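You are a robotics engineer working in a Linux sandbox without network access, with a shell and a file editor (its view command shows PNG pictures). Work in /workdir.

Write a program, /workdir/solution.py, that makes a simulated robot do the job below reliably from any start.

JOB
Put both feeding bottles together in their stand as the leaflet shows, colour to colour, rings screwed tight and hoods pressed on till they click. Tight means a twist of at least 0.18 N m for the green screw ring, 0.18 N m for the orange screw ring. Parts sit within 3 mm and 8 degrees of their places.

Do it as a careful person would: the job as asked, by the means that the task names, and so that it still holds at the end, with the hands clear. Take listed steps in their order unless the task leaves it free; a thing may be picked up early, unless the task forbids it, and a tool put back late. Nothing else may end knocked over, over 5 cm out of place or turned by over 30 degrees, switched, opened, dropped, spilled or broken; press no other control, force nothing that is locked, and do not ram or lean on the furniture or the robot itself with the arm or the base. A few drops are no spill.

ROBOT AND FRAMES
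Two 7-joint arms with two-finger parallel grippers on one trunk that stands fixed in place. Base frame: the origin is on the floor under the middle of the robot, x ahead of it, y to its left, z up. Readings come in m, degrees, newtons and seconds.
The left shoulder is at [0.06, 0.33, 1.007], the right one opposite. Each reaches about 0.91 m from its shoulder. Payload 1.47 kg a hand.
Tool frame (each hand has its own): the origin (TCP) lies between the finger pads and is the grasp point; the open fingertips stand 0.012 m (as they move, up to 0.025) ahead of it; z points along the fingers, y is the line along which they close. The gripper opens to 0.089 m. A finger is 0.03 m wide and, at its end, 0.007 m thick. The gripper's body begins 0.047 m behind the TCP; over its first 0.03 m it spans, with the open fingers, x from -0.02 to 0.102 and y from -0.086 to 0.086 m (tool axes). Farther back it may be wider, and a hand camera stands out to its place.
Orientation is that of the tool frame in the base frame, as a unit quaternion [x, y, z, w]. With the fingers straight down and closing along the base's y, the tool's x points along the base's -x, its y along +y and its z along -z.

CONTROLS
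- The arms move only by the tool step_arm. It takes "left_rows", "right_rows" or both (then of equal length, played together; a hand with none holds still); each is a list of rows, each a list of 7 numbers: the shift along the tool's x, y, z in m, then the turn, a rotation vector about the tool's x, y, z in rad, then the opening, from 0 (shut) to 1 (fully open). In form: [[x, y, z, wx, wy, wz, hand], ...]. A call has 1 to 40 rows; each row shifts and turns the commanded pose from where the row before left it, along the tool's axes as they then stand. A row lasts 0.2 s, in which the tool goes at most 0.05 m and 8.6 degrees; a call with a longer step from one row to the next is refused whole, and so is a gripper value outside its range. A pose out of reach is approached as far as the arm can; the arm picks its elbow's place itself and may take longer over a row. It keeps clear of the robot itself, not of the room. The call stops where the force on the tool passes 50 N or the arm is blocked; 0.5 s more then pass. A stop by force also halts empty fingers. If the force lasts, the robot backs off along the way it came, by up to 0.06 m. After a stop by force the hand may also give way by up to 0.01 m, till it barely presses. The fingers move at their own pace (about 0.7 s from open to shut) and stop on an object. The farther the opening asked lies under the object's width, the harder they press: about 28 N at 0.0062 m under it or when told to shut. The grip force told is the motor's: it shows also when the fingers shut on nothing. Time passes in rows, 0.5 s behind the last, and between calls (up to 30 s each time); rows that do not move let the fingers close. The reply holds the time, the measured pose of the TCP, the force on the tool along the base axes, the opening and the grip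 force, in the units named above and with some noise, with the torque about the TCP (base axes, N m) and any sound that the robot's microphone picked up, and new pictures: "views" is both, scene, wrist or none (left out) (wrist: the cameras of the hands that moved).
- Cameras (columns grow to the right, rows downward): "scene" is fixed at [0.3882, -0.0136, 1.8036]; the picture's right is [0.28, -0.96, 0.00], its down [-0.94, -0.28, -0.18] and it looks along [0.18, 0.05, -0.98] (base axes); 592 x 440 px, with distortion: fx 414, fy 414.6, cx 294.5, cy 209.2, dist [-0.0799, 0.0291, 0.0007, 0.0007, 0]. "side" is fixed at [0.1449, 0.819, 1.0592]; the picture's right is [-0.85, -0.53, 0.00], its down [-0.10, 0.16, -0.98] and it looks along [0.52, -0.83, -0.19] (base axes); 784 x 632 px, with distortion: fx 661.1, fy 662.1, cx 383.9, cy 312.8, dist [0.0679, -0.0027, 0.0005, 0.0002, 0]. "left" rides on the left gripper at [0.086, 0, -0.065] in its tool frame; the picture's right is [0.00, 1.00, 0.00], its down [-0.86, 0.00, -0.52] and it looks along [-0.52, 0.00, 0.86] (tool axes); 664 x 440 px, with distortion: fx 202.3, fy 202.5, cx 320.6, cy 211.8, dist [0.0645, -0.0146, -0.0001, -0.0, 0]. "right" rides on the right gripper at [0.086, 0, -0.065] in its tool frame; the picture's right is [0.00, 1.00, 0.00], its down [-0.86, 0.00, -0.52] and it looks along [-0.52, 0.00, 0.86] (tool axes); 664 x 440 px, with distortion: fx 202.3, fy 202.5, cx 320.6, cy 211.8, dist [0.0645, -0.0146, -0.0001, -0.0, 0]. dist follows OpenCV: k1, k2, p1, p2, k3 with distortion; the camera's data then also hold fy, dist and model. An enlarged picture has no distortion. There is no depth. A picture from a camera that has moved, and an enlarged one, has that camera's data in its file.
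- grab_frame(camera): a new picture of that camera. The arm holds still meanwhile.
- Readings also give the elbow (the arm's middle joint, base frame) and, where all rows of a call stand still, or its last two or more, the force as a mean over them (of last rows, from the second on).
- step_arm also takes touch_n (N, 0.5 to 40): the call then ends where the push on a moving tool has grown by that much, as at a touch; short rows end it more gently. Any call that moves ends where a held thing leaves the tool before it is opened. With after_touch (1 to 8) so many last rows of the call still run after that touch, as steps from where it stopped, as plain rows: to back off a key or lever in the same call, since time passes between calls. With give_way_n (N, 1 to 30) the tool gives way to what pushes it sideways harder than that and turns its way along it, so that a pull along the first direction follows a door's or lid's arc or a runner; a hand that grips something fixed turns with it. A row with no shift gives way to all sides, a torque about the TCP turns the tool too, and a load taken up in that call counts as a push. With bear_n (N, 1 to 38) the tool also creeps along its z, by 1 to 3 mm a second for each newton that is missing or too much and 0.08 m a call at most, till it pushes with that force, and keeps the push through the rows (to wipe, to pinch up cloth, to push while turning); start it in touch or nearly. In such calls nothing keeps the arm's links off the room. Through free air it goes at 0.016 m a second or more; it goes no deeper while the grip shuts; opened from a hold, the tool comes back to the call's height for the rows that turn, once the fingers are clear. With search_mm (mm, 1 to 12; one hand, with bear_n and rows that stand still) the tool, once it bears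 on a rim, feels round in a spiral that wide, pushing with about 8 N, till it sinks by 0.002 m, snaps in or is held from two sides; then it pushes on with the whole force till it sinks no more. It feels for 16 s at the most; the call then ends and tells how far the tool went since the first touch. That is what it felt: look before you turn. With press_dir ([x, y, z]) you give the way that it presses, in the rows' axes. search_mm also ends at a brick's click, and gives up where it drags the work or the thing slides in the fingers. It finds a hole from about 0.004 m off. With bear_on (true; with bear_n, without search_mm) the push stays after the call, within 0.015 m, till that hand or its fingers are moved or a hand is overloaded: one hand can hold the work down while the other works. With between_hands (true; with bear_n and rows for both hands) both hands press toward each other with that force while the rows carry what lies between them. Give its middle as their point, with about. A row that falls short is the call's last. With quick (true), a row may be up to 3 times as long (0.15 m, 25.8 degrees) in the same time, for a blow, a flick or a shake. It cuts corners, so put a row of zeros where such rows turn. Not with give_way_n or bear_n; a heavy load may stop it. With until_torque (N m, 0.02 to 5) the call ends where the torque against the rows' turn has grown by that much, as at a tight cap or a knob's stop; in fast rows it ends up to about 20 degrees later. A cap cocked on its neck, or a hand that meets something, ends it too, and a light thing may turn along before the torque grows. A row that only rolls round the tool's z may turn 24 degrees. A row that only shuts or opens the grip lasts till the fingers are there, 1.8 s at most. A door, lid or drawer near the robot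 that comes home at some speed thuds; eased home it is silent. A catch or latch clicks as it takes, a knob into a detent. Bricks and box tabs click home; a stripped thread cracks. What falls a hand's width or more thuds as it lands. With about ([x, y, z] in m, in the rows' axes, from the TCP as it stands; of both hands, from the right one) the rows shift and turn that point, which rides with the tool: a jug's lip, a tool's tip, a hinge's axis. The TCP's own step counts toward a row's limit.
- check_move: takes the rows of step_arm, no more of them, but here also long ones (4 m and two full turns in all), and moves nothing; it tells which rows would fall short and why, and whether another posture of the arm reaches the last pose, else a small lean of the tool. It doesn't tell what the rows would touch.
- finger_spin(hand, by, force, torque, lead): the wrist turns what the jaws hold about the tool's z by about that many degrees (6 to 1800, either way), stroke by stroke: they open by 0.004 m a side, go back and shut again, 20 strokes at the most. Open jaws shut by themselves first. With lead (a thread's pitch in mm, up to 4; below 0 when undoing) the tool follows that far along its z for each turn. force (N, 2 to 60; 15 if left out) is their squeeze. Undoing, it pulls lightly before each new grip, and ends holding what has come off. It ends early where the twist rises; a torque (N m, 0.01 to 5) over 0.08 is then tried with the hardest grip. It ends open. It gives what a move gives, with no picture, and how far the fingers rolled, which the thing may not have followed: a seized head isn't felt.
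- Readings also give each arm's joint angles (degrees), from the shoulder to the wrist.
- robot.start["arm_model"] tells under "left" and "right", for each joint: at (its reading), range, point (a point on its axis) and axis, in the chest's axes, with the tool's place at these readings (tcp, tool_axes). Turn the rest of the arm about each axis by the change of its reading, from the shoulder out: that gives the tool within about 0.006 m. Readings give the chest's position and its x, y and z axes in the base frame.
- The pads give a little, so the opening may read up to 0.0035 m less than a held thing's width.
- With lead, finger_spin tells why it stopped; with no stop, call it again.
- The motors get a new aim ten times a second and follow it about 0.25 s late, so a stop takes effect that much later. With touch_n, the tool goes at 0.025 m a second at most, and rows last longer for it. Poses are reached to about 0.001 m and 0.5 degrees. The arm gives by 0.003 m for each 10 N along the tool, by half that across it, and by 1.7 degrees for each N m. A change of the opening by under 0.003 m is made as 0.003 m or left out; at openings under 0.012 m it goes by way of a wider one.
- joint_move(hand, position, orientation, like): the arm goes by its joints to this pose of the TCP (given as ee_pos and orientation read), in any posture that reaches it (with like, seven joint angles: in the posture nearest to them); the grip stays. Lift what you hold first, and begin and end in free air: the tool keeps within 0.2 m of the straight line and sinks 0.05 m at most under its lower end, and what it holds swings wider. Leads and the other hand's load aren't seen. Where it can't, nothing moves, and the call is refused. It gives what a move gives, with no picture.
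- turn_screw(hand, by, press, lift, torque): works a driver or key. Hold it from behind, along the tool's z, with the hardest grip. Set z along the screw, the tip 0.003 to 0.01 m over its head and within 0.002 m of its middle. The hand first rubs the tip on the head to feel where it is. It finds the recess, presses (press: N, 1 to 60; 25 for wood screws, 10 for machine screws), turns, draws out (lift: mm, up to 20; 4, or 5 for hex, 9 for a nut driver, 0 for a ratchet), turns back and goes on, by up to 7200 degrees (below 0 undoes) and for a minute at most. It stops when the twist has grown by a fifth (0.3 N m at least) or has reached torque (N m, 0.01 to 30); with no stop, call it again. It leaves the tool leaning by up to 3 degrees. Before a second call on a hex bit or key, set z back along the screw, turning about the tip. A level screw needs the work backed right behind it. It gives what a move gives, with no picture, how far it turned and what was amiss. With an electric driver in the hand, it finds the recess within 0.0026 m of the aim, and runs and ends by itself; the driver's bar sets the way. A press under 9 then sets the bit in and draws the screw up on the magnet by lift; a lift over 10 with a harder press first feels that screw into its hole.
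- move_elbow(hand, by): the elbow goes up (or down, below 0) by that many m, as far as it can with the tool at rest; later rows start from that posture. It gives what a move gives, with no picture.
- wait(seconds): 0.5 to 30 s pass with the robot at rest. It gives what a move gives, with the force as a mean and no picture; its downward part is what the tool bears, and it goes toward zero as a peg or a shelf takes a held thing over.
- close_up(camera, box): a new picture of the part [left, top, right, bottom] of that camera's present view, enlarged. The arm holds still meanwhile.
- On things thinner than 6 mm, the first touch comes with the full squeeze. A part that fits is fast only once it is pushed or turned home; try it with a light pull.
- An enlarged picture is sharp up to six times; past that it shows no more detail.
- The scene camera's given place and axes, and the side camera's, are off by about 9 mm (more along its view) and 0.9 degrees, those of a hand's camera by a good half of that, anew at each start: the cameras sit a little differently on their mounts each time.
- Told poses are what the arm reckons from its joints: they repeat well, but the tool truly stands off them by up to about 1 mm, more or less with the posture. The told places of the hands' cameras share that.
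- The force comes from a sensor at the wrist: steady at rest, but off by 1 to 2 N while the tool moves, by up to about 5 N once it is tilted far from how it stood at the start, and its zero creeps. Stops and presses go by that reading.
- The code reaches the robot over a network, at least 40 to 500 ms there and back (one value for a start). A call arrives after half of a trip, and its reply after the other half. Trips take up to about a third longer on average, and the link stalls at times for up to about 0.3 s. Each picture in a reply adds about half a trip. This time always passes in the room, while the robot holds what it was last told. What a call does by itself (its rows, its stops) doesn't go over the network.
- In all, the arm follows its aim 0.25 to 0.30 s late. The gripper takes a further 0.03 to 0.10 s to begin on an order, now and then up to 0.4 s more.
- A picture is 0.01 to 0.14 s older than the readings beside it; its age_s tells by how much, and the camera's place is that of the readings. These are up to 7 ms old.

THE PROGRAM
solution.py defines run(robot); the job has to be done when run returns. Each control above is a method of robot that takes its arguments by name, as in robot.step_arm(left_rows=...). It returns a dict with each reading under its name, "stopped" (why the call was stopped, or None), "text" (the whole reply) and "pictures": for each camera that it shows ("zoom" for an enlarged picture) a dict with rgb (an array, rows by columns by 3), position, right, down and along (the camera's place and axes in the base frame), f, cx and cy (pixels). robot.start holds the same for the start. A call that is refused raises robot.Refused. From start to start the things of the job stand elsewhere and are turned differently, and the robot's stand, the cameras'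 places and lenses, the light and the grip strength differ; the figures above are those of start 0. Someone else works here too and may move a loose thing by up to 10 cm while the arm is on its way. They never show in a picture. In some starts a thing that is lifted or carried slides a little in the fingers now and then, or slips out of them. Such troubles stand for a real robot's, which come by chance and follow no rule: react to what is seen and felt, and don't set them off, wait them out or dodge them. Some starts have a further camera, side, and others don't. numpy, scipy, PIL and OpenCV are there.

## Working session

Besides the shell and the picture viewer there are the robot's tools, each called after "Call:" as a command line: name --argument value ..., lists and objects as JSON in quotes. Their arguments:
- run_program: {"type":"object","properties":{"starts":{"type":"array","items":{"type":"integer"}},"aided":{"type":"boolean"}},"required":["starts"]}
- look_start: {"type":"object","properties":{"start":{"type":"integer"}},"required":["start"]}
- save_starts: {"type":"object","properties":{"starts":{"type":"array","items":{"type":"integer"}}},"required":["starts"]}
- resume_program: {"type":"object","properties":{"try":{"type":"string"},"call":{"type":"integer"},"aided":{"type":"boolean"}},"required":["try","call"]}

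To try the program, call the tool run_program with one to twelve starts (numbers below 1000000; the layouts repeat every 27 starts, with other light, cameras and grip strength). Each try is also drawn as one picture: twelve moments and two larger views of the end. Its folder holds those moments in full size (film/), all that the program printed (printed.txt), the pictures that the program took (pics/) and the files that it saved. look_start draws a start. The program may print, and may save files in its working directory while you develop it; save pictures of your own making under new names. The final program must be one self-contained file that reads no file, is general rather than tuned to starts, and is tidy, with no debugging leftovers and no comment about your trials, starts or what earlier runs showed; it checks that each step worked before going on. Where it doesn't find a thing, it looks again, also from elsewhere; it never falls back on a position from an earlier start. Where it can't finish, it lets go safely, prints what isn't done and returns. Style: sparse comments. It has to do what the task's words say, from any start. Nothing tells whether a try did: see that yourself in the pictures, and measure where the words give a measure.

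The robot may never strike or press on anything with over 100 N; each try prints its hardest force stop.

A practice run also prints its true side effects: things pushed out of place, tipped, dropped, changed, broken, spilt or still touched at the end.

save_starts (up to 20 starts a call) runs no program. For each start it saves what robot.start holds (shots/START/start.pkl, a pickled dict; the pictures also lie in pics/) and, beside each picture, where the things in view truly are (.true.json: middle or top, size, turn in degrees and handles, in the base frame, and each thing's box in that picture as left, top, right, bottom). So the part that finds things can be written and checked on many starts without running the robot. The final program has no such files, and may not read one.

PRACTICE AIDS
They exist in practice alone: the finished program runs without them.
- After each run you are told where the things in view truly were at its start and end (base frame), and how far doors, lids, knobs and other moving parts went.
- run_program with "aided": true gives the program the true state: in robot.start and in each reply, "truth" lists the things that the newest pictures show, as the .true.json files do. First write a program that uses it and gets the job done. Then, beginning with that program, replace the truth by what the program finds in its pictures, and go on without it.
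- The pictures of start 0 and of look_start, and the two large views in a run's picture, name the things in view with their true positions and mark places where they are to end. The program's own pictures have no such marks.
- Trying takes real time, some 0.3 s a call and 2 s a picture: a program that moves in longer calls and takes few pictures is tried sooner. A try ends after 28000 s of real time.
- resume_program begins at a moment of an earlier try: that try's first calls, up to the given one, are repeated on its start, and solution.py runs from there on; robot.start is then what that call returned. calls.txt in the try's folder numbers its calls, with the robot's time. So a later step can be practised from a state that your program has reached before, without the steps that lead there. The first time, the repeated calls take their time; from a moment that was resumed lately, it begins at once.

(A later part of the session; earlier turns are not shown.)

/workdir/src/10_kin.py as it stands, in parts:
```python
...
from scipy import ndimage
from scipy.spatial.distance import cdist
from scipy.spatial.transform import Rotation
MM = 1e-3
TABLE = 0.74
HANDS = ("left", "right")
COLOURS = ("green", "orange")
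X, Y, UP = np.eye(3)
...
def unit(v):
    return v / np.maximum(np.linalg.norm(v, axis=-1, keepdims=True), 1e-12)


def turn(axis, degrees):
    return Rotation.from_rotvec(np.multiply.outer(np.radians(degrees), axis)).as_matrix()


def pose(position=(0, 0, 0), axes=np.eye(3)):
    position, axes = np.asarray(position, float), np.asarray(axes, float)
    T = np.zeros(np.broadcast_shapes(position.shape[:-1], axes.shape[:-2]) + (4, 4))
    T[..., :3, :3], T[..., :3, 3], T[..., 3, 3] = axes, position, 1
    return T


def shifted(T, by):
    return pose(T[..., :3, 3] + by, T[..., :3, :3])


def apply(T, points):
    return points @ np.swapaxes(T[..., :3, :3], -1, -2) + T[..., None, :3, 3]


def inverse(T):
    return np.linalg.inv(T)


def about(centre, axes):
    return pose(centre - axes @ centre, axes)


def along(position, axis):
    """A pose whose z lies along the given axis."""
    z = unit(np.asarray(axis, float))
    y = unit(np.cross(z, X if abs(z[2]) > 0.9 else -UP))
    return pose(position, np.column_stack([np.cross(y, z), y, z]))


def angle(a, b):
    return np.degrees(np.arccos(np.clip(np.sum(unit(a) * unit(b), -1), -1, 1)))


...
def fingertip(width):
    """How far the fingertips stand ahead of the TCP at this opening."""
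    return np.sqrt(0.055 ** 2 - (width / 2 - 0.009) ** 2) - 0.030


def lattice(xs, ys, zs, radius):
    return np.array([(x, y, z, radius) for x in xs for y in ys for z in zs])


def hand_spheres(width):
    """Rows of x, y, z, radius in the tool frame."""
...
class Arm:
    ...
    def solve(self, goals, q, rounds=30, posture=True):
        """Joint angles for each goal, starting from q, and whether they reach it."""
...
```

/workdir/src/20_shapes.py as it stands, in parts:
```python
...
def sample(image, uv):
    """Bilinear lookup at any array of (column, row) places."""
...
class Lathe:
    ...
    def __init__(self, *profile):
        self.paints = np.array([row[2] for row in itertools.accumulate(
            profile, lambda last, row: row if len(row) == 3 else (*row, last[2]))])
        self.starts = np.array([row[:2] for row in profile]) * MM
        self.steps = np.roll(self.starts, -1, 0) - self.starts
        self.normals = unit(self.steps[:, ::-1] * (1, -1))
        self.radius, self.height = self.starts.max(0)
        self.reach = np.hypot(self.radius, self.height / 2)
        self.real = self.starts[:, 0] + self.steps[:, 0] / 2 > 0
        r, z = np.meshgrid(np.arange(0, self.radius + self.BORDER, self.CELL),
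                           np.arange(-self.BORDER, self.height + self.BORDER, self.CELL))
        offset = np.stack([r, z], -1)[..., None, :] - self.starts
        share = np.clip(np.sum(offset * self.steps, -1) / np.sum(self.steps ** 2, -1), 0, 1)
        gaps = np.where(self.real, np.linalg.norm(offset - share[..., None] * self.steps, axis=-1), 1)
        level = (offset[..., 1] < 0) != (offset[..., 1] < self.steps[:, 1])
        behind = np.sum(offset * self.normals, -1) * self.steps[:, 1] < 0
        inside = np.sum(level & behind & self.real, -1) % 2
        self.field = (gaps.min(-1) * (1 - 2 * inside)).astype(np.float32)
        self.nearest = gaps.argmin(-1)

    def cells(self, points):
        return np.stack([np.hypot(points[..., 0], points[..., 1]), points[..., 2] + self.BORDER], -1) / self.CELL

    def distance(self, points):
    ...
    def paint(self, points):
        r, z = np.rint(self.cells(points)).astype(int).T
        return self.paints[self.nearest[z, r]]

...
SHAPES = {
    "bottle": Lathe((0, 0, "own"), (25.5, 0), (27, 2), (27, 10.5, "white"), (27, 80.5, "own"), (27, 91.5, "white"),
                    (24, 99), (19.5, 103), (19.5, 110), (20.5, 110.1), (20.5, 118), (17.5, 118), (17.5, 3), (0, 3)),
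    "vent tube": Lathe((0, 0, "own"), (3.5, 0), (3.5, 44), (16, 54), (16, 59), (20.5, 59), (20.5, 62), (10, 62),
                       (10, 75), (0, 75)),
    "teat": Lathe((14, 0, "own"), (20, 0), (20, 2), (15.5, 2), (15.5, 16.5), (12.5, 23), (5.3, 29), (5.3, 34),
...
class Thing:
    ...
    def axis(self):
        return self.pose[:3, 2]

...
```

View /workdir/tmp/a.png

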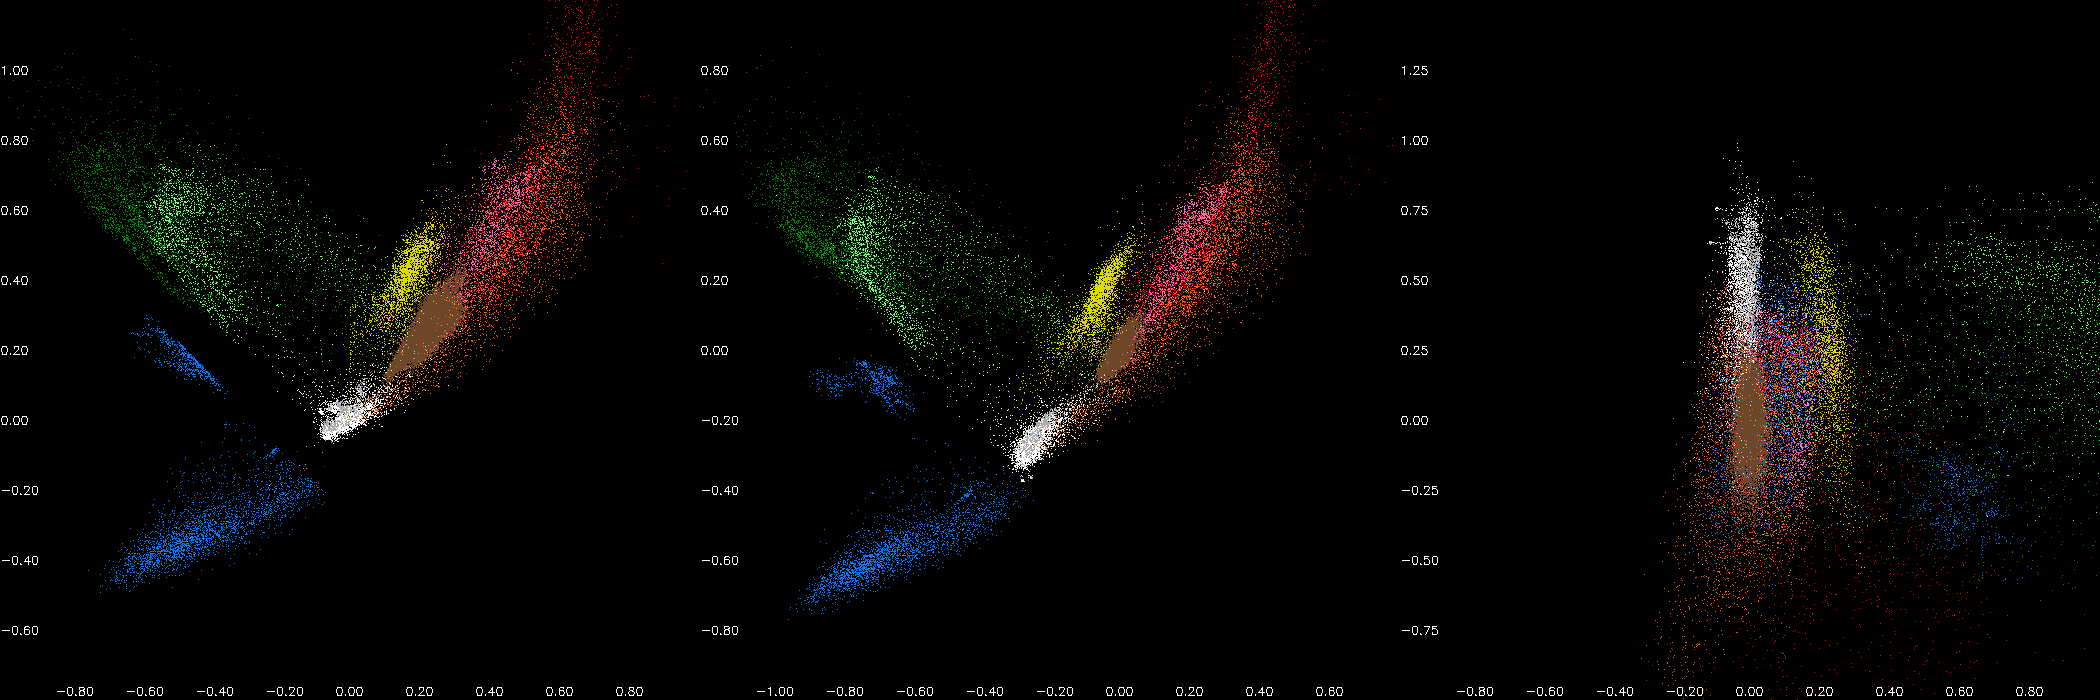

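```bash
cd /workdir; cat > src/30_vision.py <<'E'


# ---------------------------------------------------------------- seeing

MOUNT = pose((0.0863, 0, -0.065), turn(Y, -31.13) @ turn(UP, 90))
FRAME = np.array([664, 440])


def ramp(value, low, high):
    return np.clip((value - low) / (high - low), 0, 1)


def chroma(image):
    return -np.diff(np.log(image + 8.0), axis=-1)


class View:
    """An enlarged picture, with the camera's pose and the spheres of the robot that stand in its way."""

    def __init__(self, picture, camera, wood=(0, 0), robot=np.zeros((0, 4))):
        self.axes, self.eye, self.robot = camera[:3, :3], camera[:3, 3], robot
        self.f, self.centre = picture["f"], np.array([picture["cx"], picture["cy"]])
        self.image = cv2.GaussianBlur(picture["rgb"].astype(np.float32), (0, 0), 1)
        red, yellow = np.moveaxis(chroma(self.image) - np.float32(wood), -1, 0)
        warm, lime = (red + yellow) / 2, yellow - red
        lit = ramp(self.image.max(-1) / np.percentile(self.image, 90), 0.3, 0.45)
        blue = ramp(yellow, -0.36, -0.48) * ramp(red, -0.3, -0.45)
        self.paints = {
            "blue": blue,
            "green": ramp(lime, 0.35, 0.55) * ramp(red, -0.15, -0.3) * ramp(yellow, -0.15, 0),
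            "orange": ramp(warm, 0.06, 0.18) * ramp(red, 0.04, 0.12) * ramp(lime, -0.45, -0.3),
            "tan": ramp(lime, 0.07, 0.15) * ramp(lime, 0.45, 0.35) * ramp(red, 0.14, 0.07),
            "white": ramp(warm, -0.12, -0.2) * ramp(np.abs(lime), 0.25, 0.15) * (1 - blue) * lit,
            "wood": ramp(np.abs(warm), 0.19, 0.11) * ramp(np.abs(lime), 0.2, 0.12)}

    def project(self, points):
        local = (points - self.eye) @ self.axes
        return self.centre + self.f * local[..., :2] / np.maximum(local[..., 2:], MM)

    def frames(self, points):
        uv = self.project(points)
        return np.all((uv > 3) & (uv < FRAME - 4), -1)

    def shows(self, points, things):
        """Which points lie in the picture with neither the robot nor the things before them."""
        rays, depth = unit(points - self.eye), np.linalg.norm(points - self.eye, axis=1)
        centres, radii = self.robot[:, :3] - self.eye, self.robot[:, 3] + 1.5 * MM
        ahead = np.minimum(np.maximum(rays @ centres.T, 0), depth[:, None])
        free = self.frames(points) & np.all(np.sum(centres ** 2, 1) - (2 * rays @ centres.T - ahead) * ahead > radii ** 2, 1)
        steps = np.arange(1.5 * MM, min(0.17, depth.min(initial=1)), 2.5 * MM)[:, None]
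        for thing in things:
            aside = np.linalg.norm(np.cross(rays, thing.middle - self.eye), axis=1)
            near = free & (aside < thing.shape.reach)
            if near.any():
                free[near] = thing.distance(points[near, None] - steps * rays[near, None]).min(1) > -0.1 * MM
        return free

    def share(self, points, paints):
        """How much each point's pixel looks like its paint; the points' last but one axis runs with the paints."""
        uv, found = self.project(points), np.zeros(points.shape[:-1])
        for paint in np.unique(paints):
            found[..., paints == paint] = sample(self.paints[paint], uv[..., paints == paint, :])
        return found

    def edges(self, points, normals, paints, span):
        """The offset along each normal to the best edge within the span, a trust in it, and the size of a pixel."""
        pixel = MM / np.linalg.norm(self.project(points + MM * normals) - self.project(points), axis=1)
        half = int(max(2, span / np.median(pixel)))
        offsets = np.arange(-half - 3, half + 4)[:, None] * pixel
        line = points + offsets[..., None] * normals
        colours = sample(self.image, self.project(line))
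        slope = np.linalg.norm(colours[3:-1] - colours[1:-3], axis=-1)
        peak = (slope[1:-1] >= slope[:-2]) & (slope[1:-1] > slope[2:])
        trust = peak * (1 - np.exp(-slope[1:-1] / 25))
        if paints is not None:
            share = self.share(line, paints)
            trust *= share[:-6] * (1 - 0.75 * share[6:])
        best, each = np.argmax(trust * (1 - 0.4 * np.linspace(-1, 1, len(trust))[:, None] ** 2), 0), np.arange(len(points))
        before, at, after = (slope[best + k, each] for k in range(3))
        fine = np.clip((before - after) / np.minimum(2 * (before - 2 * at + after), -1e-6), -0.5, 0.5)
        return offsets[best + 3, each] + fine * pixel, trust[best, each], pixel


def fit(T, pivot, outline, views, spread, axes=np.eye(3), spans=(3, 2, 1, 0.6)):
    """Move the pose T till its outline lies on the pictures' edges.

    `outline(T, view)` gives points, tangents, outward sides and paints. `spread` is how far the pose may
    be off along (mm) and about (degrees) the given axes through the pivot. Returns the pose and the share
    of the outline that the pictures bear out."""
    spread = np.array(spread, float) * np.repeat([MM, np.pi / 180], 3) + 1e-9
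    state, moved, support = np.zeros(6), T, 0.0
    for span in np.array(spans) * MM:
        rows = []
        for view in views:
            points, tangents, sides, paints = outline(moved, view)
            if len(points) > 5:
                normals = unit(np.cross(tangents, points - view.eye))
                normals *= np.where(np.sum(normals * sides, 1) < 0, -1, 1)[:, None]
                lever = np.cross(points - pivot - axes @ state[:3], normals)
                rows.append((np.hstack([normals @ axes, lever @ axes]), *view.edges(points, normals, paints, span)))
        if not rows:
            return T, 0.0
        J, offsets, trust, pixel = (np.concatenate(column) for column in zip(*rows))
        noise, step = 0.4 * pixel + 0.1 * MM, np.zeros(6)
        for width in (1, 0.7, 0.5, 0.35, 0.35):
            weight = trust / (1 + ((offsets - J @ step) / np.maximum(width * span, noise)) ** 2) ** 2 / (2 * noise) ** 2
            step = np.linalg.solve(J.T @ (weight[:, None] * J) + np.diag(spread ** -2),
                                   J.T @ (weight * offsets) - state / spread ** 2)
        state += step
        moved = shifted(about(pivot, Rotation.from_rotvec(axes @ state[3:]).as_matrix()) @ T, axes @ state[:3])
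        support = np.mean((np.abs(offsets - J @ step) < 3 * noise) & (trust > 0.03))
    return moved, support


def fit_thing(thing, views, others, spread, **options):
    def outline(T, view):
        moved = thing.at(T)
        found = moved.outline(view)
        seen = view.shows(found[0] + 0.3 * MM * unit(found[2]), [moved, *others])
        return [column[seen] for column in found]

    T, support = fit(thing.pose, thing.middle, outline, views, spread, **options)
    return thing.at(T), support


def finger_outline(width):
    """The straight edges of both fingers and of the gripper's body that the hand camera sees (tool frame)."""
    edges = [((15.3, 3, -0.5), (15.3, 5.5, -0.5), 3), ((15.3, 7.02, -2), (15.3, 7.02, -14), 10),
             ((11, 0.08, 0.68), (-11, 0.08, 0.68), 14), ((-15.33, 0.08, -5), (-15.33, 0.08, -27), 14),
             ((7.17, 14, -11.5), (7.17, 14, -22), 8), ((7.17, 11.5, -9.5), (7.17, 13.2, -9.5), 2)]
    lines = [np.linspace(*edge) * MM for edge in edges]
    points, tangents = np.vstack(lines), np.vstack([np.gradient(line, axis=0) for line in lines])
    finger = np.array([points + (0, width / 2, fingertip(width)), tangents, points - (0, 0.004, -0.015)])
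    body = np.array([np.linspace((41.03, -20, -51.98), (41.03, 20, -51.98), 16) * MM, [Y] * 16, [UP] * 16])
    return np.concatenate([finger, finger * (1, -1, 1), body], 1)


def calibrate(pictures, widths):
    """The hand camera's true pose on the tool, from pictures of the fingers at these openings."""
    outlines = {View(picture, MOUNT): finger_outline(width) for picture, width in zip(pictures, widths)}
    shifts, score = lattice(*[np.arange(-15, 16) * MM] * 3, 0)[:, None, :3], 0
    for view, outline in outlines.items():
        points, tangents, sides = outline[:, :-16:2]
        normals = unit(np.cross(tangents, points - view.eye))
        normals *= np.sign(np.sum(normals * sides, 1))[:, None] * MM
        light = cv2.GaussianBlur(np.log(view.image.max(-1) + 10), (0, 0), 1.7)
        inner, outer = (sample(light, view.project(shifts + points + side * normals)) for side in (-1, 1))
        score += np.clip(outer - inner, -0.5, 0.5).mean(1)

    def outline(T, view):
        points, tangents, sides = outlines[view]
        seen = view.frames(apply(T, points))
        return apply(T, points)[seen], tangents[seen] @ T[:3, :3].T, sides[seen], None

    T, support = fit(pose(shifts[score.argmax(), 0]), MOUNT[:3, 3], outline, list(outlines), (4, 4, 4, 0.5, 0.5, 0.5),
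                     spans=(2, 1.5, 1, 0.7, 0.5, 0.5))
    return inverse(T) @ MOUNT, support


def stencil(parts, view, others):
    """Points in space that should show each paint of the parts, and points just beside them that should not."""
    middle = np.mean([part.middle for part in parts], 0)
    reach = max(np.linalg.norm(part.middle - middle) + part.shape.reach for part in parts) + 6 * MM
    across = np.arange(-reach, reach, max(2 * MM, reach / 17))
    targets = apply(along(middle, middle - view.eye), lattice(across, across, [0], 0)[:, :3])
    rays = unit(targets - view.eye)
    points = targets - reach * rays
    closest, least = points.copy(), np.ones(len(rays))
    for _ in range(22):
        gap = np.min([part.distance(points) for part in parts], 0)
        closest[gap < least], least = points[gap < least], np.minimum(gap, least)
        points += np.where(gap < 0.3 * MM, 0, np.maximum(gap, MM))[:, None] * rays
    keep = (least < 0.3 * MM) | ((least > MM) & (least < 6 * MM))
    keep[keep] = view.shows(closest[keep], others)
    points, inside = closest[keep], least[keep] < 0.3 * MM
    owner, paints = np.argmin([part.distance(points) for part in parts], 0), np.zeros(len(points), "U6")
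    for index, part in enumerate(parts):
        own = part.shape.paint((points[owner == index] - part.foot) @ part.pose[:3, :3])
        paints[owner == index] = np.where(own == "own", part.colour, own)
    return points, paints, inside


def match(parts, views, others, shifts=np.zeros((1, 3))):
    """How well the parts, moved by each shift, cover their colours in the pictures: 1 at best, NaN if unseen."""
    rows = []
    for view in views:
        points, paints, inside = stencil(parts, view, others)
        rows.append((view.share(points + shifts[:, None], paints).T, paints, inside))
    share, paints, inside = (np.concatenate(column) for column in zip(*rows))
    if inside.sum() < 25 or inside.all():
        return np.full(len(shifts), np.nan)
    kinds = [inside & (paints == paint) for paint in np.unique(paints[inside])]
    cover = np.average([share[kind].mean(0) for kind in kinds], 0, [np.sqrt(kind.sum()) for kind in kinds])
    return cover - share[~inside].mean(0)


def search(parts, views, others, pivot, turns, span, axes=np.eye(3)):
    """The best of these turns about the axes' z and of the shifts across it: the score and the motion."""
    steps = np.linspace(-span, span, 9)
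    shifts, best = lattice(steps, steps, [0], 0)[:, :3] @ axes.T, (-1.0, np.eye(4))
    for degrees in turns:
        motion = about(pivot, turn(axes[:, 2], degrees))
        scores = np.nan_to_num(match([part.at(motion @ part.pose) for part in parts], views, others, shifts), nan=-1)
        if scores.max() > best[0]:
            best = scores.max(), shifted(motion, shifts[scores.argmax()])
    return best
E
cat > src/40_survey.py <<'E'


# ---------------------------------------------------------------- surveying the table

CELL = 0.005
GRID = np.stack(np.meshgrid(np.arange(0.2, 1.15, CELL), np.arange(-0.8, 0.7, CELL), [TABLE], indexing="ij"), -1)[:, :, 0]


def resting_ways(shape):
    """The attitudes in which a shape stays on the table, its base first, each posed with its middle over the origin."""
    if isinstance(shape, Blocks):
        return [pose((0, 0, TABLE))]
    rim = np.vstack([shape.starts, shape.starts * (-1, 1)])
    ways = []
    for *normal, depth in ConvexHull(rim).equations:
        feet = rim[np.abs(rim @ normal + depth) < 1e-6]
        lean = np.degrees(np.arctan2(normal[0], -normal[1]))
        side = (feet - (0, shape.balance)) @ (-normal[1], normal[0])
        if normal[0] > -1e-6 and side.min() < -2 * MM and side.max() > 2 * MM and np.ptp(side) > 0.3 * shape.height:
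            axes = turn(Y, abs(lean))
            ways.append(pose((-axes[0, 2] * shape.balance, 0, TABLE - depth), axes))
    return sorted(ways, key=lambda T: -T[2, 2])


def best_views(views, point, count):
    framed = [view for view in views if view.frames(point + lattice(*[(-0.02, 0.02)] * 3, 0)[:, :3]).all()]
    return sorted(framed, key=lambda view: np.linalg.norm(view.eye - point))[:count]


def blobs(views, thing, count):
    """Places on the table where the thing's colour gathers at the height where the thing has it."""
    total, seen = 0, 1e-3
    for height in thing.shape.levels if thing.axis[2] > 0.9 else [thing.middle[2] - TABLE]:
        for view in views:
            framed = view.frames(GRID + UP * height)
            total, seen = total + framed * sample(view.paints[thing.colour], view.project(GRID + UP * height)), seen + framed
    cover, size = np.float32(total / np.maximum(seen, 2)), min(thing.shape.radius, 0.045) / CELL
    score = ndimage.uniform_filter(cover, int(2 * size)) - ndimage.uniform_filter(cover, int(3.5 * size))
    score = ndimage.gaussian_filter(score, 1)
    peaks = (score == ndimage.maximum_filter(score, 9)) & (score > 0.025)
    return GRID[peaks][np.argsort(-score[peaks])[:count]] - UP * TABLE


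def settle(parts, views, others, span, turning):
    """Search round the parts' place on the table, coarsely first; the score and the motion."""
    motion, score = np.eye(4), -1.0
    for turns in (range(0, 360, 20), (-10, -5, 0, 5, 10), (-2, 0, 2)):
        moved = [part.at(motion @ part.pose) for part in parts]
        pivot = moved[0].foot + moved[0].axis * moved[0].shape.balance
        score, step = search(moved, views, others, pivot, turns if turning else [0], span)
        motion, span = step @ motion, span / 3.5
        if score < 0.25:
            break
    return score, motion


def find(thing, views, known, ways):
    """The best place for the thing that no known thing takes up: the score and the thing there."""
    best = 0.0, None
    for way in ways:
        for place in blobs(views, thing.at(way), 7):
            trial = thing.at(shifted(way, place))
            near = best_views(views, trial.middle, 4)
            if near and not any(np.linalg.norm((other.middle - trial.middle)[:2]) < 0.02 for other in known):
                score, motion = settle([trial], near, known, 0.018, thing.kind == "rack" or abs(way[2, 2]) < 0.99)
                best = max(best, (score, trial.at(motion @ trial.pose)), key=lambda found: found[0])
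    return best
E
python - <<'E'
s=open('/workdir/src/20_shapes.py').read()
s=s.replace('''        self.nearest = gaps.argmin(-1)
''','''        self.nearest = gaps.argmin(-1)
        self.balance = np.sum(inside * r * z) / np.sum(inside * r)
        own = self.real & (self.paints == "own") & (self.normals[:, 0] > 0.5) & (self.steps[:, 1] > 5 * MM)
        self.levels = (self.starts + self.steps / 2)[own, 1]
''').replace('''        self.reach = np.hypot(self.radius, self.height / 2)

    def distance(self, points):
        beyond''','''        self.reach, self.balance, self.levels = np.hypot(self.radius, self.height / 2), 0, [self.height]

    def distance(self, points):
        beyond''').replace('''        r, z = np.rint(self.cells(points)).astype(int).T
        return self.paints[self.nearest[z, r]]''','''        r, z = np.clip(np.rint(self.cells(points)).astype(int), 0, np.array(self.field.shape[::-1]) - 1).T
        return self.paints[self.nearest[z, r]]''')
open('/workdir/src/20_shapes.py','w').write(s)
s=open('/workdir/src/10_kin.py').read()
s=s.replace("from scipy.spatial.distance import cdist","from scipy.spatial import ConvexHull\nfrom scipy.spatial.distance import cdist")
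open('/workdir/src/10_kin.py','w').write(s)
E
cat > tmp/dev.py <<'E'
import glob,pickle,time,sys,os
os.environ.setdefault('OMP_NUM_THREADS','1'); os.environ.setdefault('OPENBLAS_NUM_THREADS','1')
exec(compile(''.join(open(f).read() for f in sorted(glob.glob('/workdir/src/*.py'))),'/workdir/tmp/all.py','exec'))
open('/workdir/tmp/all.py','w').write(''.join(open(f).read() for f in sorted(glob.glob('/workdir/src/*.py'))))
cv2.setNumThreads(1)
np.set_printoptions(precision=2,suppress=True,linewidth=200)
def truth_things(tr):
    out=[]
    for t in tr:
        n=t['name']; c=np.array(t['centre']); f=np.r_[c[:2],t['foot_top_z'][0]]; col=n.split()[0]
        if 'feeding' in n: out.append(Thing('bottle',col,pose(f)))
        elif 'screw ring' in n: out.append(Thing('screw ring',col,pose(f)))
        elif 'hood' in n: out.append(Thing('hood',col,pose(f)))
        elif n=='teat': out.append(Thing('teat','tan',pose(f)))
        elif n=='vent tube': out.append(Thing('vent tube','blue',pose(c-UP*.0375)))
        elif n=='drip rack': out.append(Thing('rack','white',pose(f,turn(UP,t['yaw']))))
        elif n=='bottle stand':
            R=turn(UP,t['yaw']); out+=[Thing('socket','green',pose(f-.045*R[:,0])),Thing('socket','orange',pose(f+.045*R[:,0])),Thing('plate','white',pose(f,R))]
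    return out
def alltruth(log,st):
    seen={}
    for tr in [st['truth']]+[e['truth'] for e in log]:
        for t in tr or []: seen[(t['name'],tuple(np.round(t['centre'],2)))]=t
    return list(seen.values())
def load_survey(s):
    log,st=pickle.load(open(f'/workdir/runs/019_start{s}/survey.pkl','rb')); views=[]; cal={}
    for h in HANDS:
        E=[e for e in log if e['tag']=='fingers' and e['hand']==h]
        M,sup=calibrate([e['pic'] for e in E],[e['opening'] for e in E])
        im=E[0]['pic']['rgb'][:300].astype('f4'); wood=np.median(chroma(im)[im.max(-1)>70],0); cal[h]=(M,sup,wood)
        for e in log:
            if e['tag']=='survey' and e['hand']==h:
                c=e['pic']; T=pose(c['position'],Rotation.from_matrix(np.column_stack([c['right'],c['down'],c['along']])).as_matrix())@inverse(MOUNT)
                S=hand_spheres(e['opening'])[:-4]; views.append(View(c,T@M,wood,np.c_[apply(T,S[:,:3]),S[:,3]])); views[-1].hand=h
    return views,truth_things(alltruth(log,st)),cal,st
def draw(view,things,im=None,col=(0,0,255),k=1):
    im=cv2.resize(view.image[...,::-1].astype('u1'),None,fx=k,fy=k) if im is None else im
    for t in things:
        if isinstance(t.shape,Blocks):
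            for m,h in zip(t.shape.middles,t.shape.halves):
                C=view.project(apply(t.pose,m+h*lattice((-1,1),(-1,1),(-1,1),0)[:,:3]))*k
                if np.abs(C).max()<5000:
                    for a in range(8):
                        for b in (1,2,4):
                            if a&b: cv2.line(im,tuple(C[a].astype(int).tolist()),tuple(C[a^b].astype(int).tolist()),(255,0,0),1)
            continue
        p,_,sd,_=t.outline(view); p=p[view.shows(p+.3*MM*unit(sd),things)]
        for u in np.rint((view.project(p)+.5)*k-.5).astype(int): im[max(0,u[1]):u[1]+k,max(0,u[0]):u[0]+k]=col
    return im
E
cat > tmp/t3.py <<'E'
exec(open('tmp/dev.py').read())
for k,s in SHAPES.items(): print(k,'bal %.1f'%(s.balance/MM),np.array(s.levels)/MM,[(round(float(angle(T[:3,2],UP))),round((T[2,3]-TABLE)/MM,1)) for T in resting_ways(s)])
t=time.time(); views,truth,cal,st=load_survey(54); print(time.time()-t,[(c[1],c[2]) for c in cal.values()])
ims=[]
for v in (views[0],views[3],views[4]):
    P=v.paints; cl=sum(P[k][...,None]*np.array(c) for k,c in dict(blue=(255,100,0),green=(0,200,0),orange=(0,120,255),tan=(0,255,255),white=(255,255,255),wood=(30,50,80)).items())
    ims.append(np.vstack([draw(v,[t for t in truth if t.kind!='vent tube']),np.clip(cl,0,255).astype('u1')]))
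cv2.imwrite('tmp/a.png',np.hstack(ims))
E
python tmp/t3.py
```

```text
bottle bal 50.7 [ 6.25 86.  ] [(0, np.float64(0.0)), (90, np.float64(27.0)), (180, np.float64(118.0))]
vent tube bal 55.9 [22.  49.  56.5 68.5] [(74, np.float64(3.4))]
teat bal 17.6 [ 9.25 19.75 26.   31.5  39.5 ] [(0, np.float64(0.0)), (114, np.float64(20.9))]
screw ring bal 9.6 [ 7.25 17.  ] [(0, np.float64(0.0)), (90, np.float64(27.3)), (180, np.float64(21.0))]
hood bal 26.8 [14.5 36.5 47. ] [(0, np.float64(0.0)), (90, np.float64(27.4)), (110, np.float64(35.6)), (180, np.float64(50.0))]
socket bal 10.6 [21.] [(0, np.float64(0.0)), (93, np.float64(34.4)), (180, np.float64(34.0))]
plate bal 0.0 [8.] [(0, np.float64(0.0))]
rack bal 0.0 [69.] [(0, np.float64(0.0))]
0.9338593482971191 [(np.float64(0.9900990099009901), array([0.27, 0.36], dtype=float32)), (np.float64(0.9950980392156863), array([0.22, 0.31], dtype=float32))]
```

View /workdir/tmp/a.png

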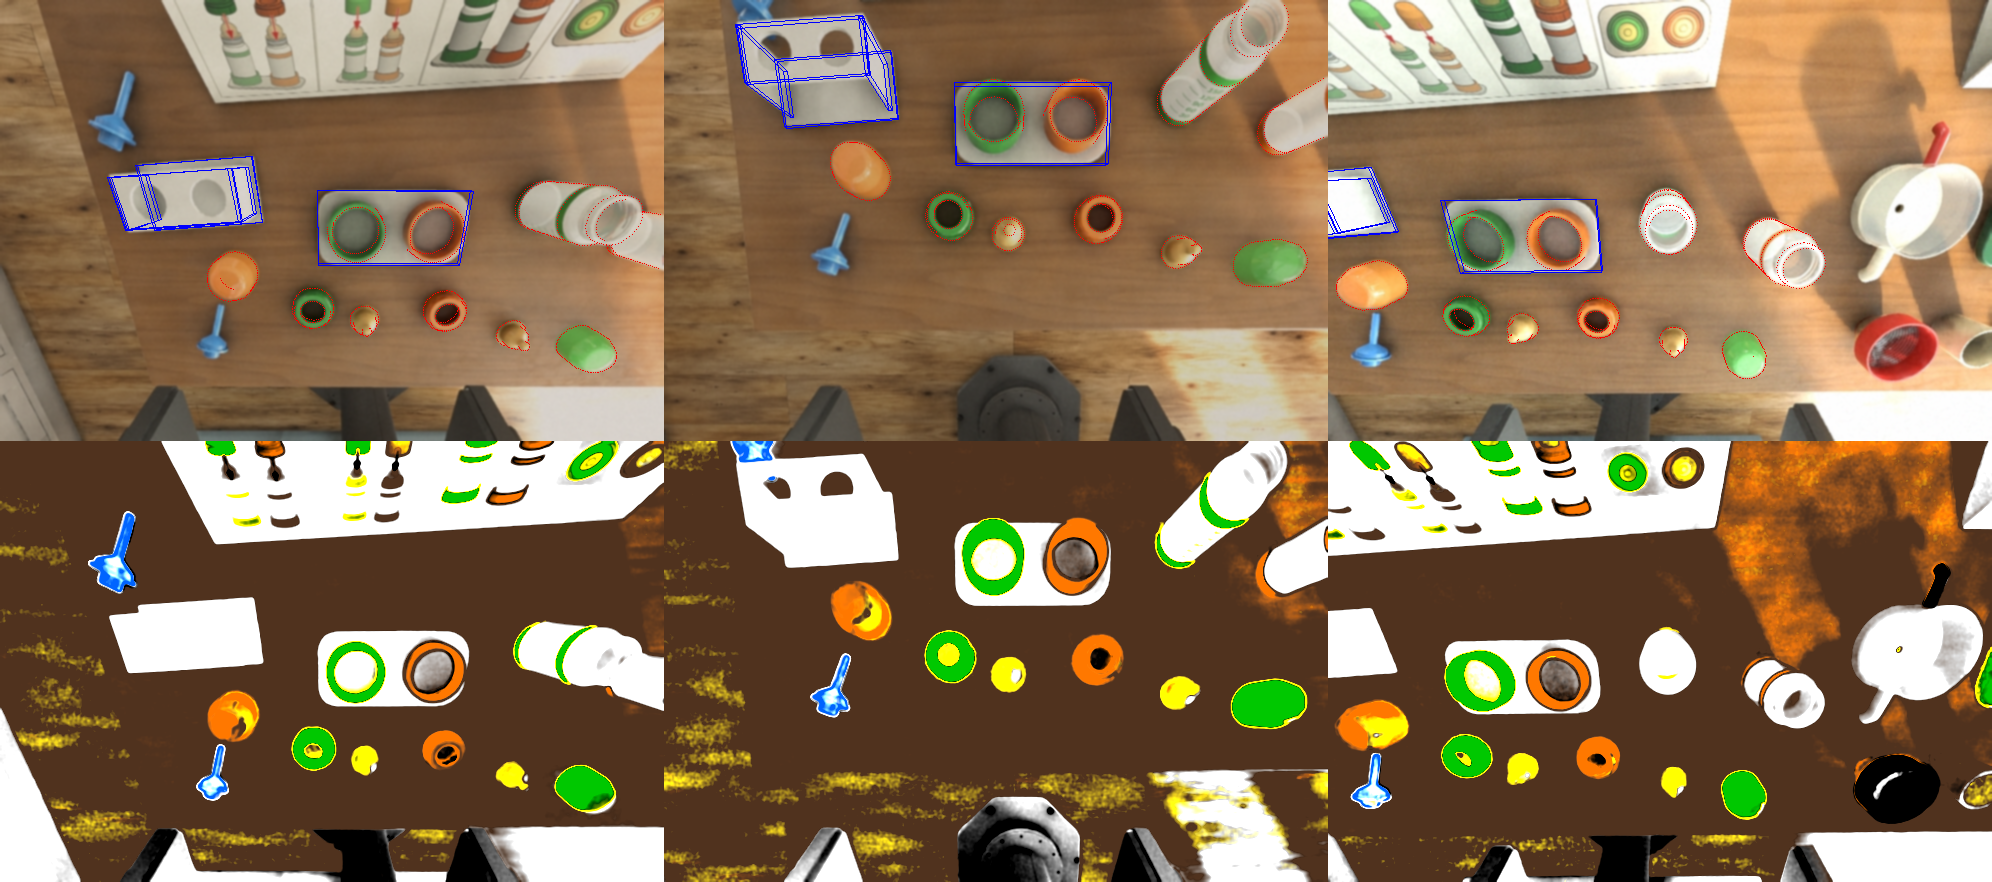

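```bash
cd /workdir; python - <<'E'
s=open('src/30_vision.py').read()
s=s.replace('''"orange": ramp(warm, 0.06, 0.18) * ramp(red, 0.04, 0.12) * ramp(lime, -0.45, -0.3),''','''"orange": ramp(warm, 0.02, 0.22) * ramp(red, -0.02, 0.06) * ramp(lime, -0.45, -0.3),''')
s=s.replace('''blue = ramp(yellow, -0.36, -0.48) * ramp(red, -0.3, -0.45)''','''blue = ramp(yellow, -0.36, -0.5) * ramp(red, -0.33, -0.47)''')
open('src/30_vision.py','w').write(s)
E
cat > tmp/t4.py <<'E'
exec(open('tmp/dev.py').read())
ORDER=[('rack','white')]+[(k,c) for k in('socket','bottle','screw ring','hood') for c in COLOURS]+[('teat','tan')]*2+[('vent tube','blue')]*2
for s in map(int,sys.argv[1:]):
    t0=time.time(); views,truth,cal,st=load_survey(s); known=[]; out=[]
    for kind,col in ORDER:
        th=Thing(kind,col); way=resting_ways(th.shape)[0]; C=[]
        for place in blobs(views,th.at(way),7):
            trial=th.at(shifted(way,place)); near=best_views(views,trial.middle,4)
            if not near: continue
            sc,mo=settle([trial],near,known,.018,kind in('rack','vent tube')); trial=trial.at(mo@trial.pose); sup=1
            if sc>.15 and kind!='rack': trial,sup=fit_thing(trial,near,known,(3,3,0,0,0,0) if kind!='vent tube' else (3,3,3,5,5,5))
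            err=min([np.linalg.norm((t.middle-trial.middle)[:2]) for t in truth if t.kind==kind and t.colour==col and not any(np.linalg.norm((k.middle-t.middle)[:2])<.01 for k in known if k.kind==kind)] or [0])
            if not any(np.linalg.norm((o.middle-trial.middle)[:2])<.02 for o in known): C.append((sc*(sup if sc>.15 else .5),sc,sup,err/MM,trial))
        C.sort(key=lambda c:-c[0]); good=C[0]; bad=[c for c in C if c[3]>10]; known.append(good[4])
        out.append('%s%s %.2f/%.2f e%.1f%s'%(col[0],kind[:3],good[1],good[2],good[3],' (%.2f/%.2f)'%bad[0][1:3] if bad and bad[0][0]>.12 else ''))
    print(s,'%.0fs'%(time.time()-t0),'; '.join(out),flush=True)
E
(python tmp/t4.py 54 55 56 57 58 59 > tmp/o1.txt 2>&1 &  python tmp/t4.py 60 61 62 63 64 65 > tmp/o2.txt 2>&1; wait); cat tmp/o1.txt tmp/o2.txt
```

```text
54 13s wrac 0.87/1.00 e0.7 (0.61/1.00); gsoc 0.40/0.60 e1.3; osoc 0.13/1.00 e509.5; gbot 0.10/1.00 e302.1; obot 0.16/0.21 e241.5; gscr 0.48/0.54 e385.4 (0.48/0.54); oscr 0.55/0.83 e1.6 (0.39/0.50); ghoo 0.32/0.46 e341.1 (0.32/0.46); ohoo 0.61/0.92 e1.4; ttea 0.78/0.77 e1.0 (0.51/0.55); ttea 0.78/0.74 e0.7 (0.51/0.55); bven 0.88/0.91 e1.7; bven 0.81/0.91 e1.6
55 14s wrac 0.87/1.00 e0.4 (0.56/1.00); gsoc 0.43/0.47 e2.5; osoc 0.21/0.55 e2.2; gbot 0.12/1.00 e205.5; obot 0.13/1.00 e193.4; gscr 0.51/0.51 e206.0 (0.51/0.51); oscr 0.49/0.79 e1.3 (0.42/0.49); ghoo 0.25/0.21 e514.7; ohoo 0.58/0.95 e1.3; ttea 0.86/0.84 e1.6 (0.39/0.33); ttea 0.88/0.77 e1.1 (0.39/0.33); bven 0.82/0.88 e1.3; bven 0.77/0.88 e1.4
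56 12s wrac 0.82/1.00 e1.2 (0.51/1.00); gsoc 0.38/0.45 e2.6; osoc 0.16/0.60 e0.6; gbot 0.10/1.00 e137.6; obot 0.08/1.00 e326.8; gscr 0.46/0.45 e527.8 (0.46/0.45); oscr 0.66/0.84 e2.7; ghoo 0.36/0.52 e375.5 (0.36/0.52); ohoo 0.25/0.34 e588.2; ttea 0.88/0.80 e0.9; ttea 0.86/0.71 e1.0; bven 0.89/0.96 e1.2; bven 0.85/0.80 e1.9
57 13s wrac 0.86/1.00 e1.6 (0.51/1.00); gsoc 0.42/0.56 e0.7; osoc 0.26/0.64 e1.4; gbot 0.08/1.00 e136.1; obot 0.69/0.64 e1.1; gscr 0.40/0.40 e222.9 (0.40/0.40); oscr 0.74/0.80 e1.2 (0.43/0.56); ghoo 0.36/0.36 e557.9 (0.36/0.36); ohoo 0.74/0.78 e1.6; ttea 0.91/0.88 e0.9; ttea 0.88/0.88 e0.7; bven 0.92/0.92 e0.9; bven 0.86/0.95 e0.4
58 14s wrac 0.83/1.00 e4.5 (0.48/1.00); gsoc 0.39/0.52 e1.5; osoc 0.24/0.58 e5.3; gbot 0.10/1.00 e385.1; obot 0.11/1.00 e355.1; gscr 0.45/0.49 e413.7 (0.45/0.49); oscr 0.75/0.83 e2.6 (0.47/0.51); ghoo 0.27/0.37 e528.2; ohoo 0.72/0.69 e3.7; ttea 0.85/0.67 e5.0; ttea 0.84/0.62 e1.2; bven 0.87/0.87 e4.8; bven 0.89/0.85 e5.0
59 15s wrac 0.88/1.00 e4.2 (0.52/1.00); gsoc 0.35/0.41 e3.9; osoc 0.22/0.41 e3.3; gbot 0.13/1.00 e227.7; obot 0.09/1.00 e536.9; gscr 0.74/0.66 e3.5; oscr 0.57/0.73 e3.5; ghoo 0.29/0.26 e684.9; ohoo 0.11/1.00 e341.0; ttea 0.88/0.87 e3.8 (0.37/0.39); ttea 0.76/0.76 e2.9 (0.37/0.39); bven 0.86/0.96 e4.8; bven 0.82/0.83 e4.9
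60 15s wrac 0.93/1.00 e0.6 (0.49/1.00); gsoc 0.43/0.49 e0.8; osoc 0.21/0.59 e1.8; gbot 0.08/1.00 e174.7; obot 0.14/1.00 e501.3; gscr 0.48/0.45 e300.3 (0.48/0.45); oscr 0.51/0.66 e2.6; ghoo 0.25/0.28 e421.2; ohoo 0.12/1.00 e1103.5; ttea 0.90/0.85 e0.4; ttea 0.79/0.75 e1.3; bven 0.89/0.96 e0.9; bven 0.86/0.92 e0.3
61 12s wrac 0.86/1.00 e1.4 (0.54/1.00); gsoc 0.42/0.60 e0.3; osoc 0.23/0.58 e1.7; gbot 0.11/1.00 e271.4; obot 0.11/1.00 e489.0; gscr 0.49/0.52 e377.2 (0.49/0.52); oscr 0.64/0.83 e0.8; ghoo 0.32/0.41 e408.1 (0.32/0.41); ohoo 0.09/1.00 e246.7; ttea 0.94/0.86 e0.9; ttea 0.92/0.85 e0.8; bven 0.87/0.96 e1.4; bven 0.88/0.88 e2.0
62 13s wrac 0.92/1.00 e1.3 (0.51/1.00); gsoc 0.31/0.40 e4.9; osoc 0.13/1.00 e193.5; gbot 0.25/0.12 e147.0; obot 0.27/0.21 e168.2; gscr 0.95/0.85 e1.2 (0.47/0.47); oscr 0.43/0.57 e5.9 (0.39/0.47); ghoo 0.92/0.68 e7.3; ohoo 0.55/0.79 e0.6; ttea 0.88/0.87 e1.0 (0.40/0.60); ttea 0.74/0.70 e5.9 (0.40/0.60); bven 0.60/0.66 e0.9; bven 0.52/0.65 e1.7
63 14s wrac 0.88/1.00 e3.2 (0.46/1.00); gsoc 0.37/0.46 e1.8; osoc 0.24/0.49 e3.0; gbot 0.15/1.00 e180.0; obot 0.28/0.26 e508.0; gscr 0.76/0.73 e3.6; oscr 0.61/0.72 e2.8 (0.47/0.45); ghoo 0.35/0.32 e431.7; ohoo 0.70/0.73 e2.8; ttea 0.80/0.75 e3.5; ttea 0.70/0.70 e4.8; bven 0.83/0.85 e4.3; bven 0.76/0.77 e3.0
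64 15s wrac 0.81/1.00 e5.9 (0.65/1.00); gsoc 0.37/0.39 e3.8; osoc 0.25/0.44 e8.2; gbot 0.07/1.00 e148.2; obot 0.07/1.00 e184.8; gscr 0.47/0.49 e329.6 (0.47/0.49); oscr 0.43/0.51 e466.0 (0.43/0.51); ghoo 0.14/1.00 e333.0; ohoo 0.08/1.00 e598.6; ttea 0.84/0.90 e1.3; ttea 0.76/0.70 e6.1; bven 0.62/0.70 e4.9; bven 0.64/0.52 e6.4
65 14s wrac 0.90/1.00 e0.6 (0.44/1.00); gsoc 0.42/0.48 e0.7; osoc 0.15/1.00 e232.1; gbot 0.13/1.00 e177.2; obot 0.11/1.00 e111.8; gscr 0.88/0.88 e0.6 (0.46/0.48); oscr 0.59/0.70 e4.1; ghoo 0.94/0.79 e5.2; ohoo 0.11/1.00 e266.8; ttea 0.78/0.74 e4.0 (0.35/0.35); ttea 0.77/0.72 e5.4 (0.35/0.35); bven 0.87/0.92 e1.7; bven 0.68/0.56 e3.6
```

```bash
cd /workdir; cat > tmp/t5.py <<'E'
exec(open('tmp/dev.py').read())
for s in map(int,sys.argv[1:]):
    views,truth,cal,st=load_survey(s); solid=[t for t in truth if t.kind!='vent tube']
    for h in HANDS:
        M=cal[h][0]; d=np.r_[(M[:3,3]-MOUNT[:3,3])/MM,np.degrees(Rotation.from_matrix(M[:3,:3]@MOUNT[:3,:3].T).as_rotvec())]
        print(s,h,'sup %.2f'%cal[h][1],d)
        for v in views:
            if v.hand!=h: continue
            parts=[t for t in solid if t.kind in('screw ring','hood','teat','socket') and v.frames(t.middle)]
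            if len(parts)<4: continue
            def outline(T,view):
                R=[]
                for t in parts:
                    f=t.outline(view); ok=view.shows(f[0]+.3*MM*unit(f[2]),solid); R.append([apply(T,f[0][ok]),f[1][ok],f[2][ok],f[3][ok]])
                return [np.concatenate(c) for c in zip(*R)]
            c=np.mean([t.middle for t in parts],0)
            T,sup=fit(np.eye(4),c,outline,[v],(5,5,5,.5,.5,.5),spans=(7,5,3,2,1,1))
            print('     shift',(apply(T,c[None])[0]-c)/MM,'rot',np.degrees(Rotation.from_matrix(T[:3,:3]).as_rotvec()),'sup %.2f'%sup,len(parts))
E
python tmp/t5.py 57 58 59 64
```

```text
57 left sup 0.99 [ 1.7  -0.45 -5.25  0.24  0.09 -0.29]
     shift [ 0.88  0.17 -2.14] rot [-0.06 -0.02 -0.07] sup 0.83 8
     shift [ 0.85  0.65 -1.98] rot [ 0.13 -0.4   0.02] sup 0.82 5
     shift [1.44 0.27 0.4 ] rot [ 0.02 -0.23 -0.17] sup 0.84 5
     shift [ 1.55 -0.1  -1.12] rot [-0.11 -0.48 -0.02] sup 0.79 8
57 right sup 0.99 [-2.9   3.55  5.55  0.06  0.16 -0.17]
     shift [ 0.47  0.87 -1.49] rot [-0.12 -0.06 -0.05] sup 0.88 8
     shift [ 0.37  0.58 -1.04] rot [-0.16 -0.06 -0.08] sup 0.93 4
     shift [ 0.77  0.66 -2.23] rot [ 0.2  -0.28 -0.1 ] sup 0.86 4
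     shift [ 0.89  0.08 -1.44] rot [-0.05 -0.08 -0.03] sup 0.83 8
58 left sup 1.00 [-1.13  1.38 -3.05  0.24  0.93  0.05]
     shift [ 4.47 -1.24 -1.76] rot [-0.74 -0.57  0.23] sup 0.80 8
     shift [ 4.66 -2.17 -2.99] rot [-0.28 -0.75  0.14] sup 0.83 7
     shift [ 4.64 -0.74  1.13] rot [-0.62 -0.37 -0.01] sup 0.77 6
     shift [ 4.87 -0.95 -0.59] rot [-0.34 -0.64  0.11] sup 0.82 8
58 right sup 0.99 [-0.36 -3.46  1.33  0.2  -0.25  0.01]
     shift [ 1.04  1.38 -2.08] rot [ 0.11 -0.32  0.02] sup 0.88 8
     shift [ 0.6   1.21 -3.13] rot [ 0.15 -0.11  0.14] sup 0.96 4
     shift [ 1.32  1.07 -2.24] rot [ 0.05 -0.3   0.03] sup 0.88 8
59 left sup 0.97 [ 9.51 -2.41 -4.01 -0.1  -0.89  0.5 ]
     shift [-3.94 -1.75 -0.65] rot [ 0.04  0.49 -0.1 ] sup 0.78 8
     shift [-3.98 -1.62 -0.63] rot [0.07 0.94 0.13] sup 0.76 7
     shift [-3.06 -1.67 -1.04] rot [ 0.02  0.11 -0.07] sup 0.80 7
     shift [-2.9  -1.23 -3.5 ] rot [-0.22  0.21 -0.14] sup 0.75 8
59 right sup 1.00 [-5.86 -1.36 -1.88 -0.11  0.73  0.02]
     shift [ 2.82  0.86 -3.59] rot [ 0.33 -0.58 -0.23] sup 0.82 8
     shift [ 3.95 -0.23 -0.85] rot [ 0.39 -0.21 -0.04] sup 0.86 7
64 left sup 1.00 [-2.26 -2.04 -2.49  0.38  0.54  0.2 ]
     shift [ 6.08 -1.18 -3.48] rot [-0.02  0.52  0.15] sup 0.87 6
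     shift [ 6.6  -1.06 -1.9 ] rot [ 0.31 -0.07  0.03] sup 0.89 4
     shift [5.93 0.76 2.91] rot [ 0.03 -0.39 -0.17] sup 0.88 4
     shift [ 5.94 -0.55  1.65] rot [-0.41 -0.84  0.06] sup 0.82 6
64 right sup 0.99 [-8.17 -1.2   3.97 -0.01  0.17 -0.13]
     shift [ 0.68 -1.44 -1.81] rot [ 0.1   0.48 -0.14] sup 0.83 8
     shift [-0.21 -1.18 -2.65] rot [ 0.06  0.75 -0.1 ] sup 0.89 7
     shift [ 0.55 -1.2  -2.08] rot [ 0.24  0.03 -0.09] sup 0.83 7
     shift [ 1.38 -1.11 -0.78] rot [ 0.14  0.31 -0.12] sup 0.86 8
```

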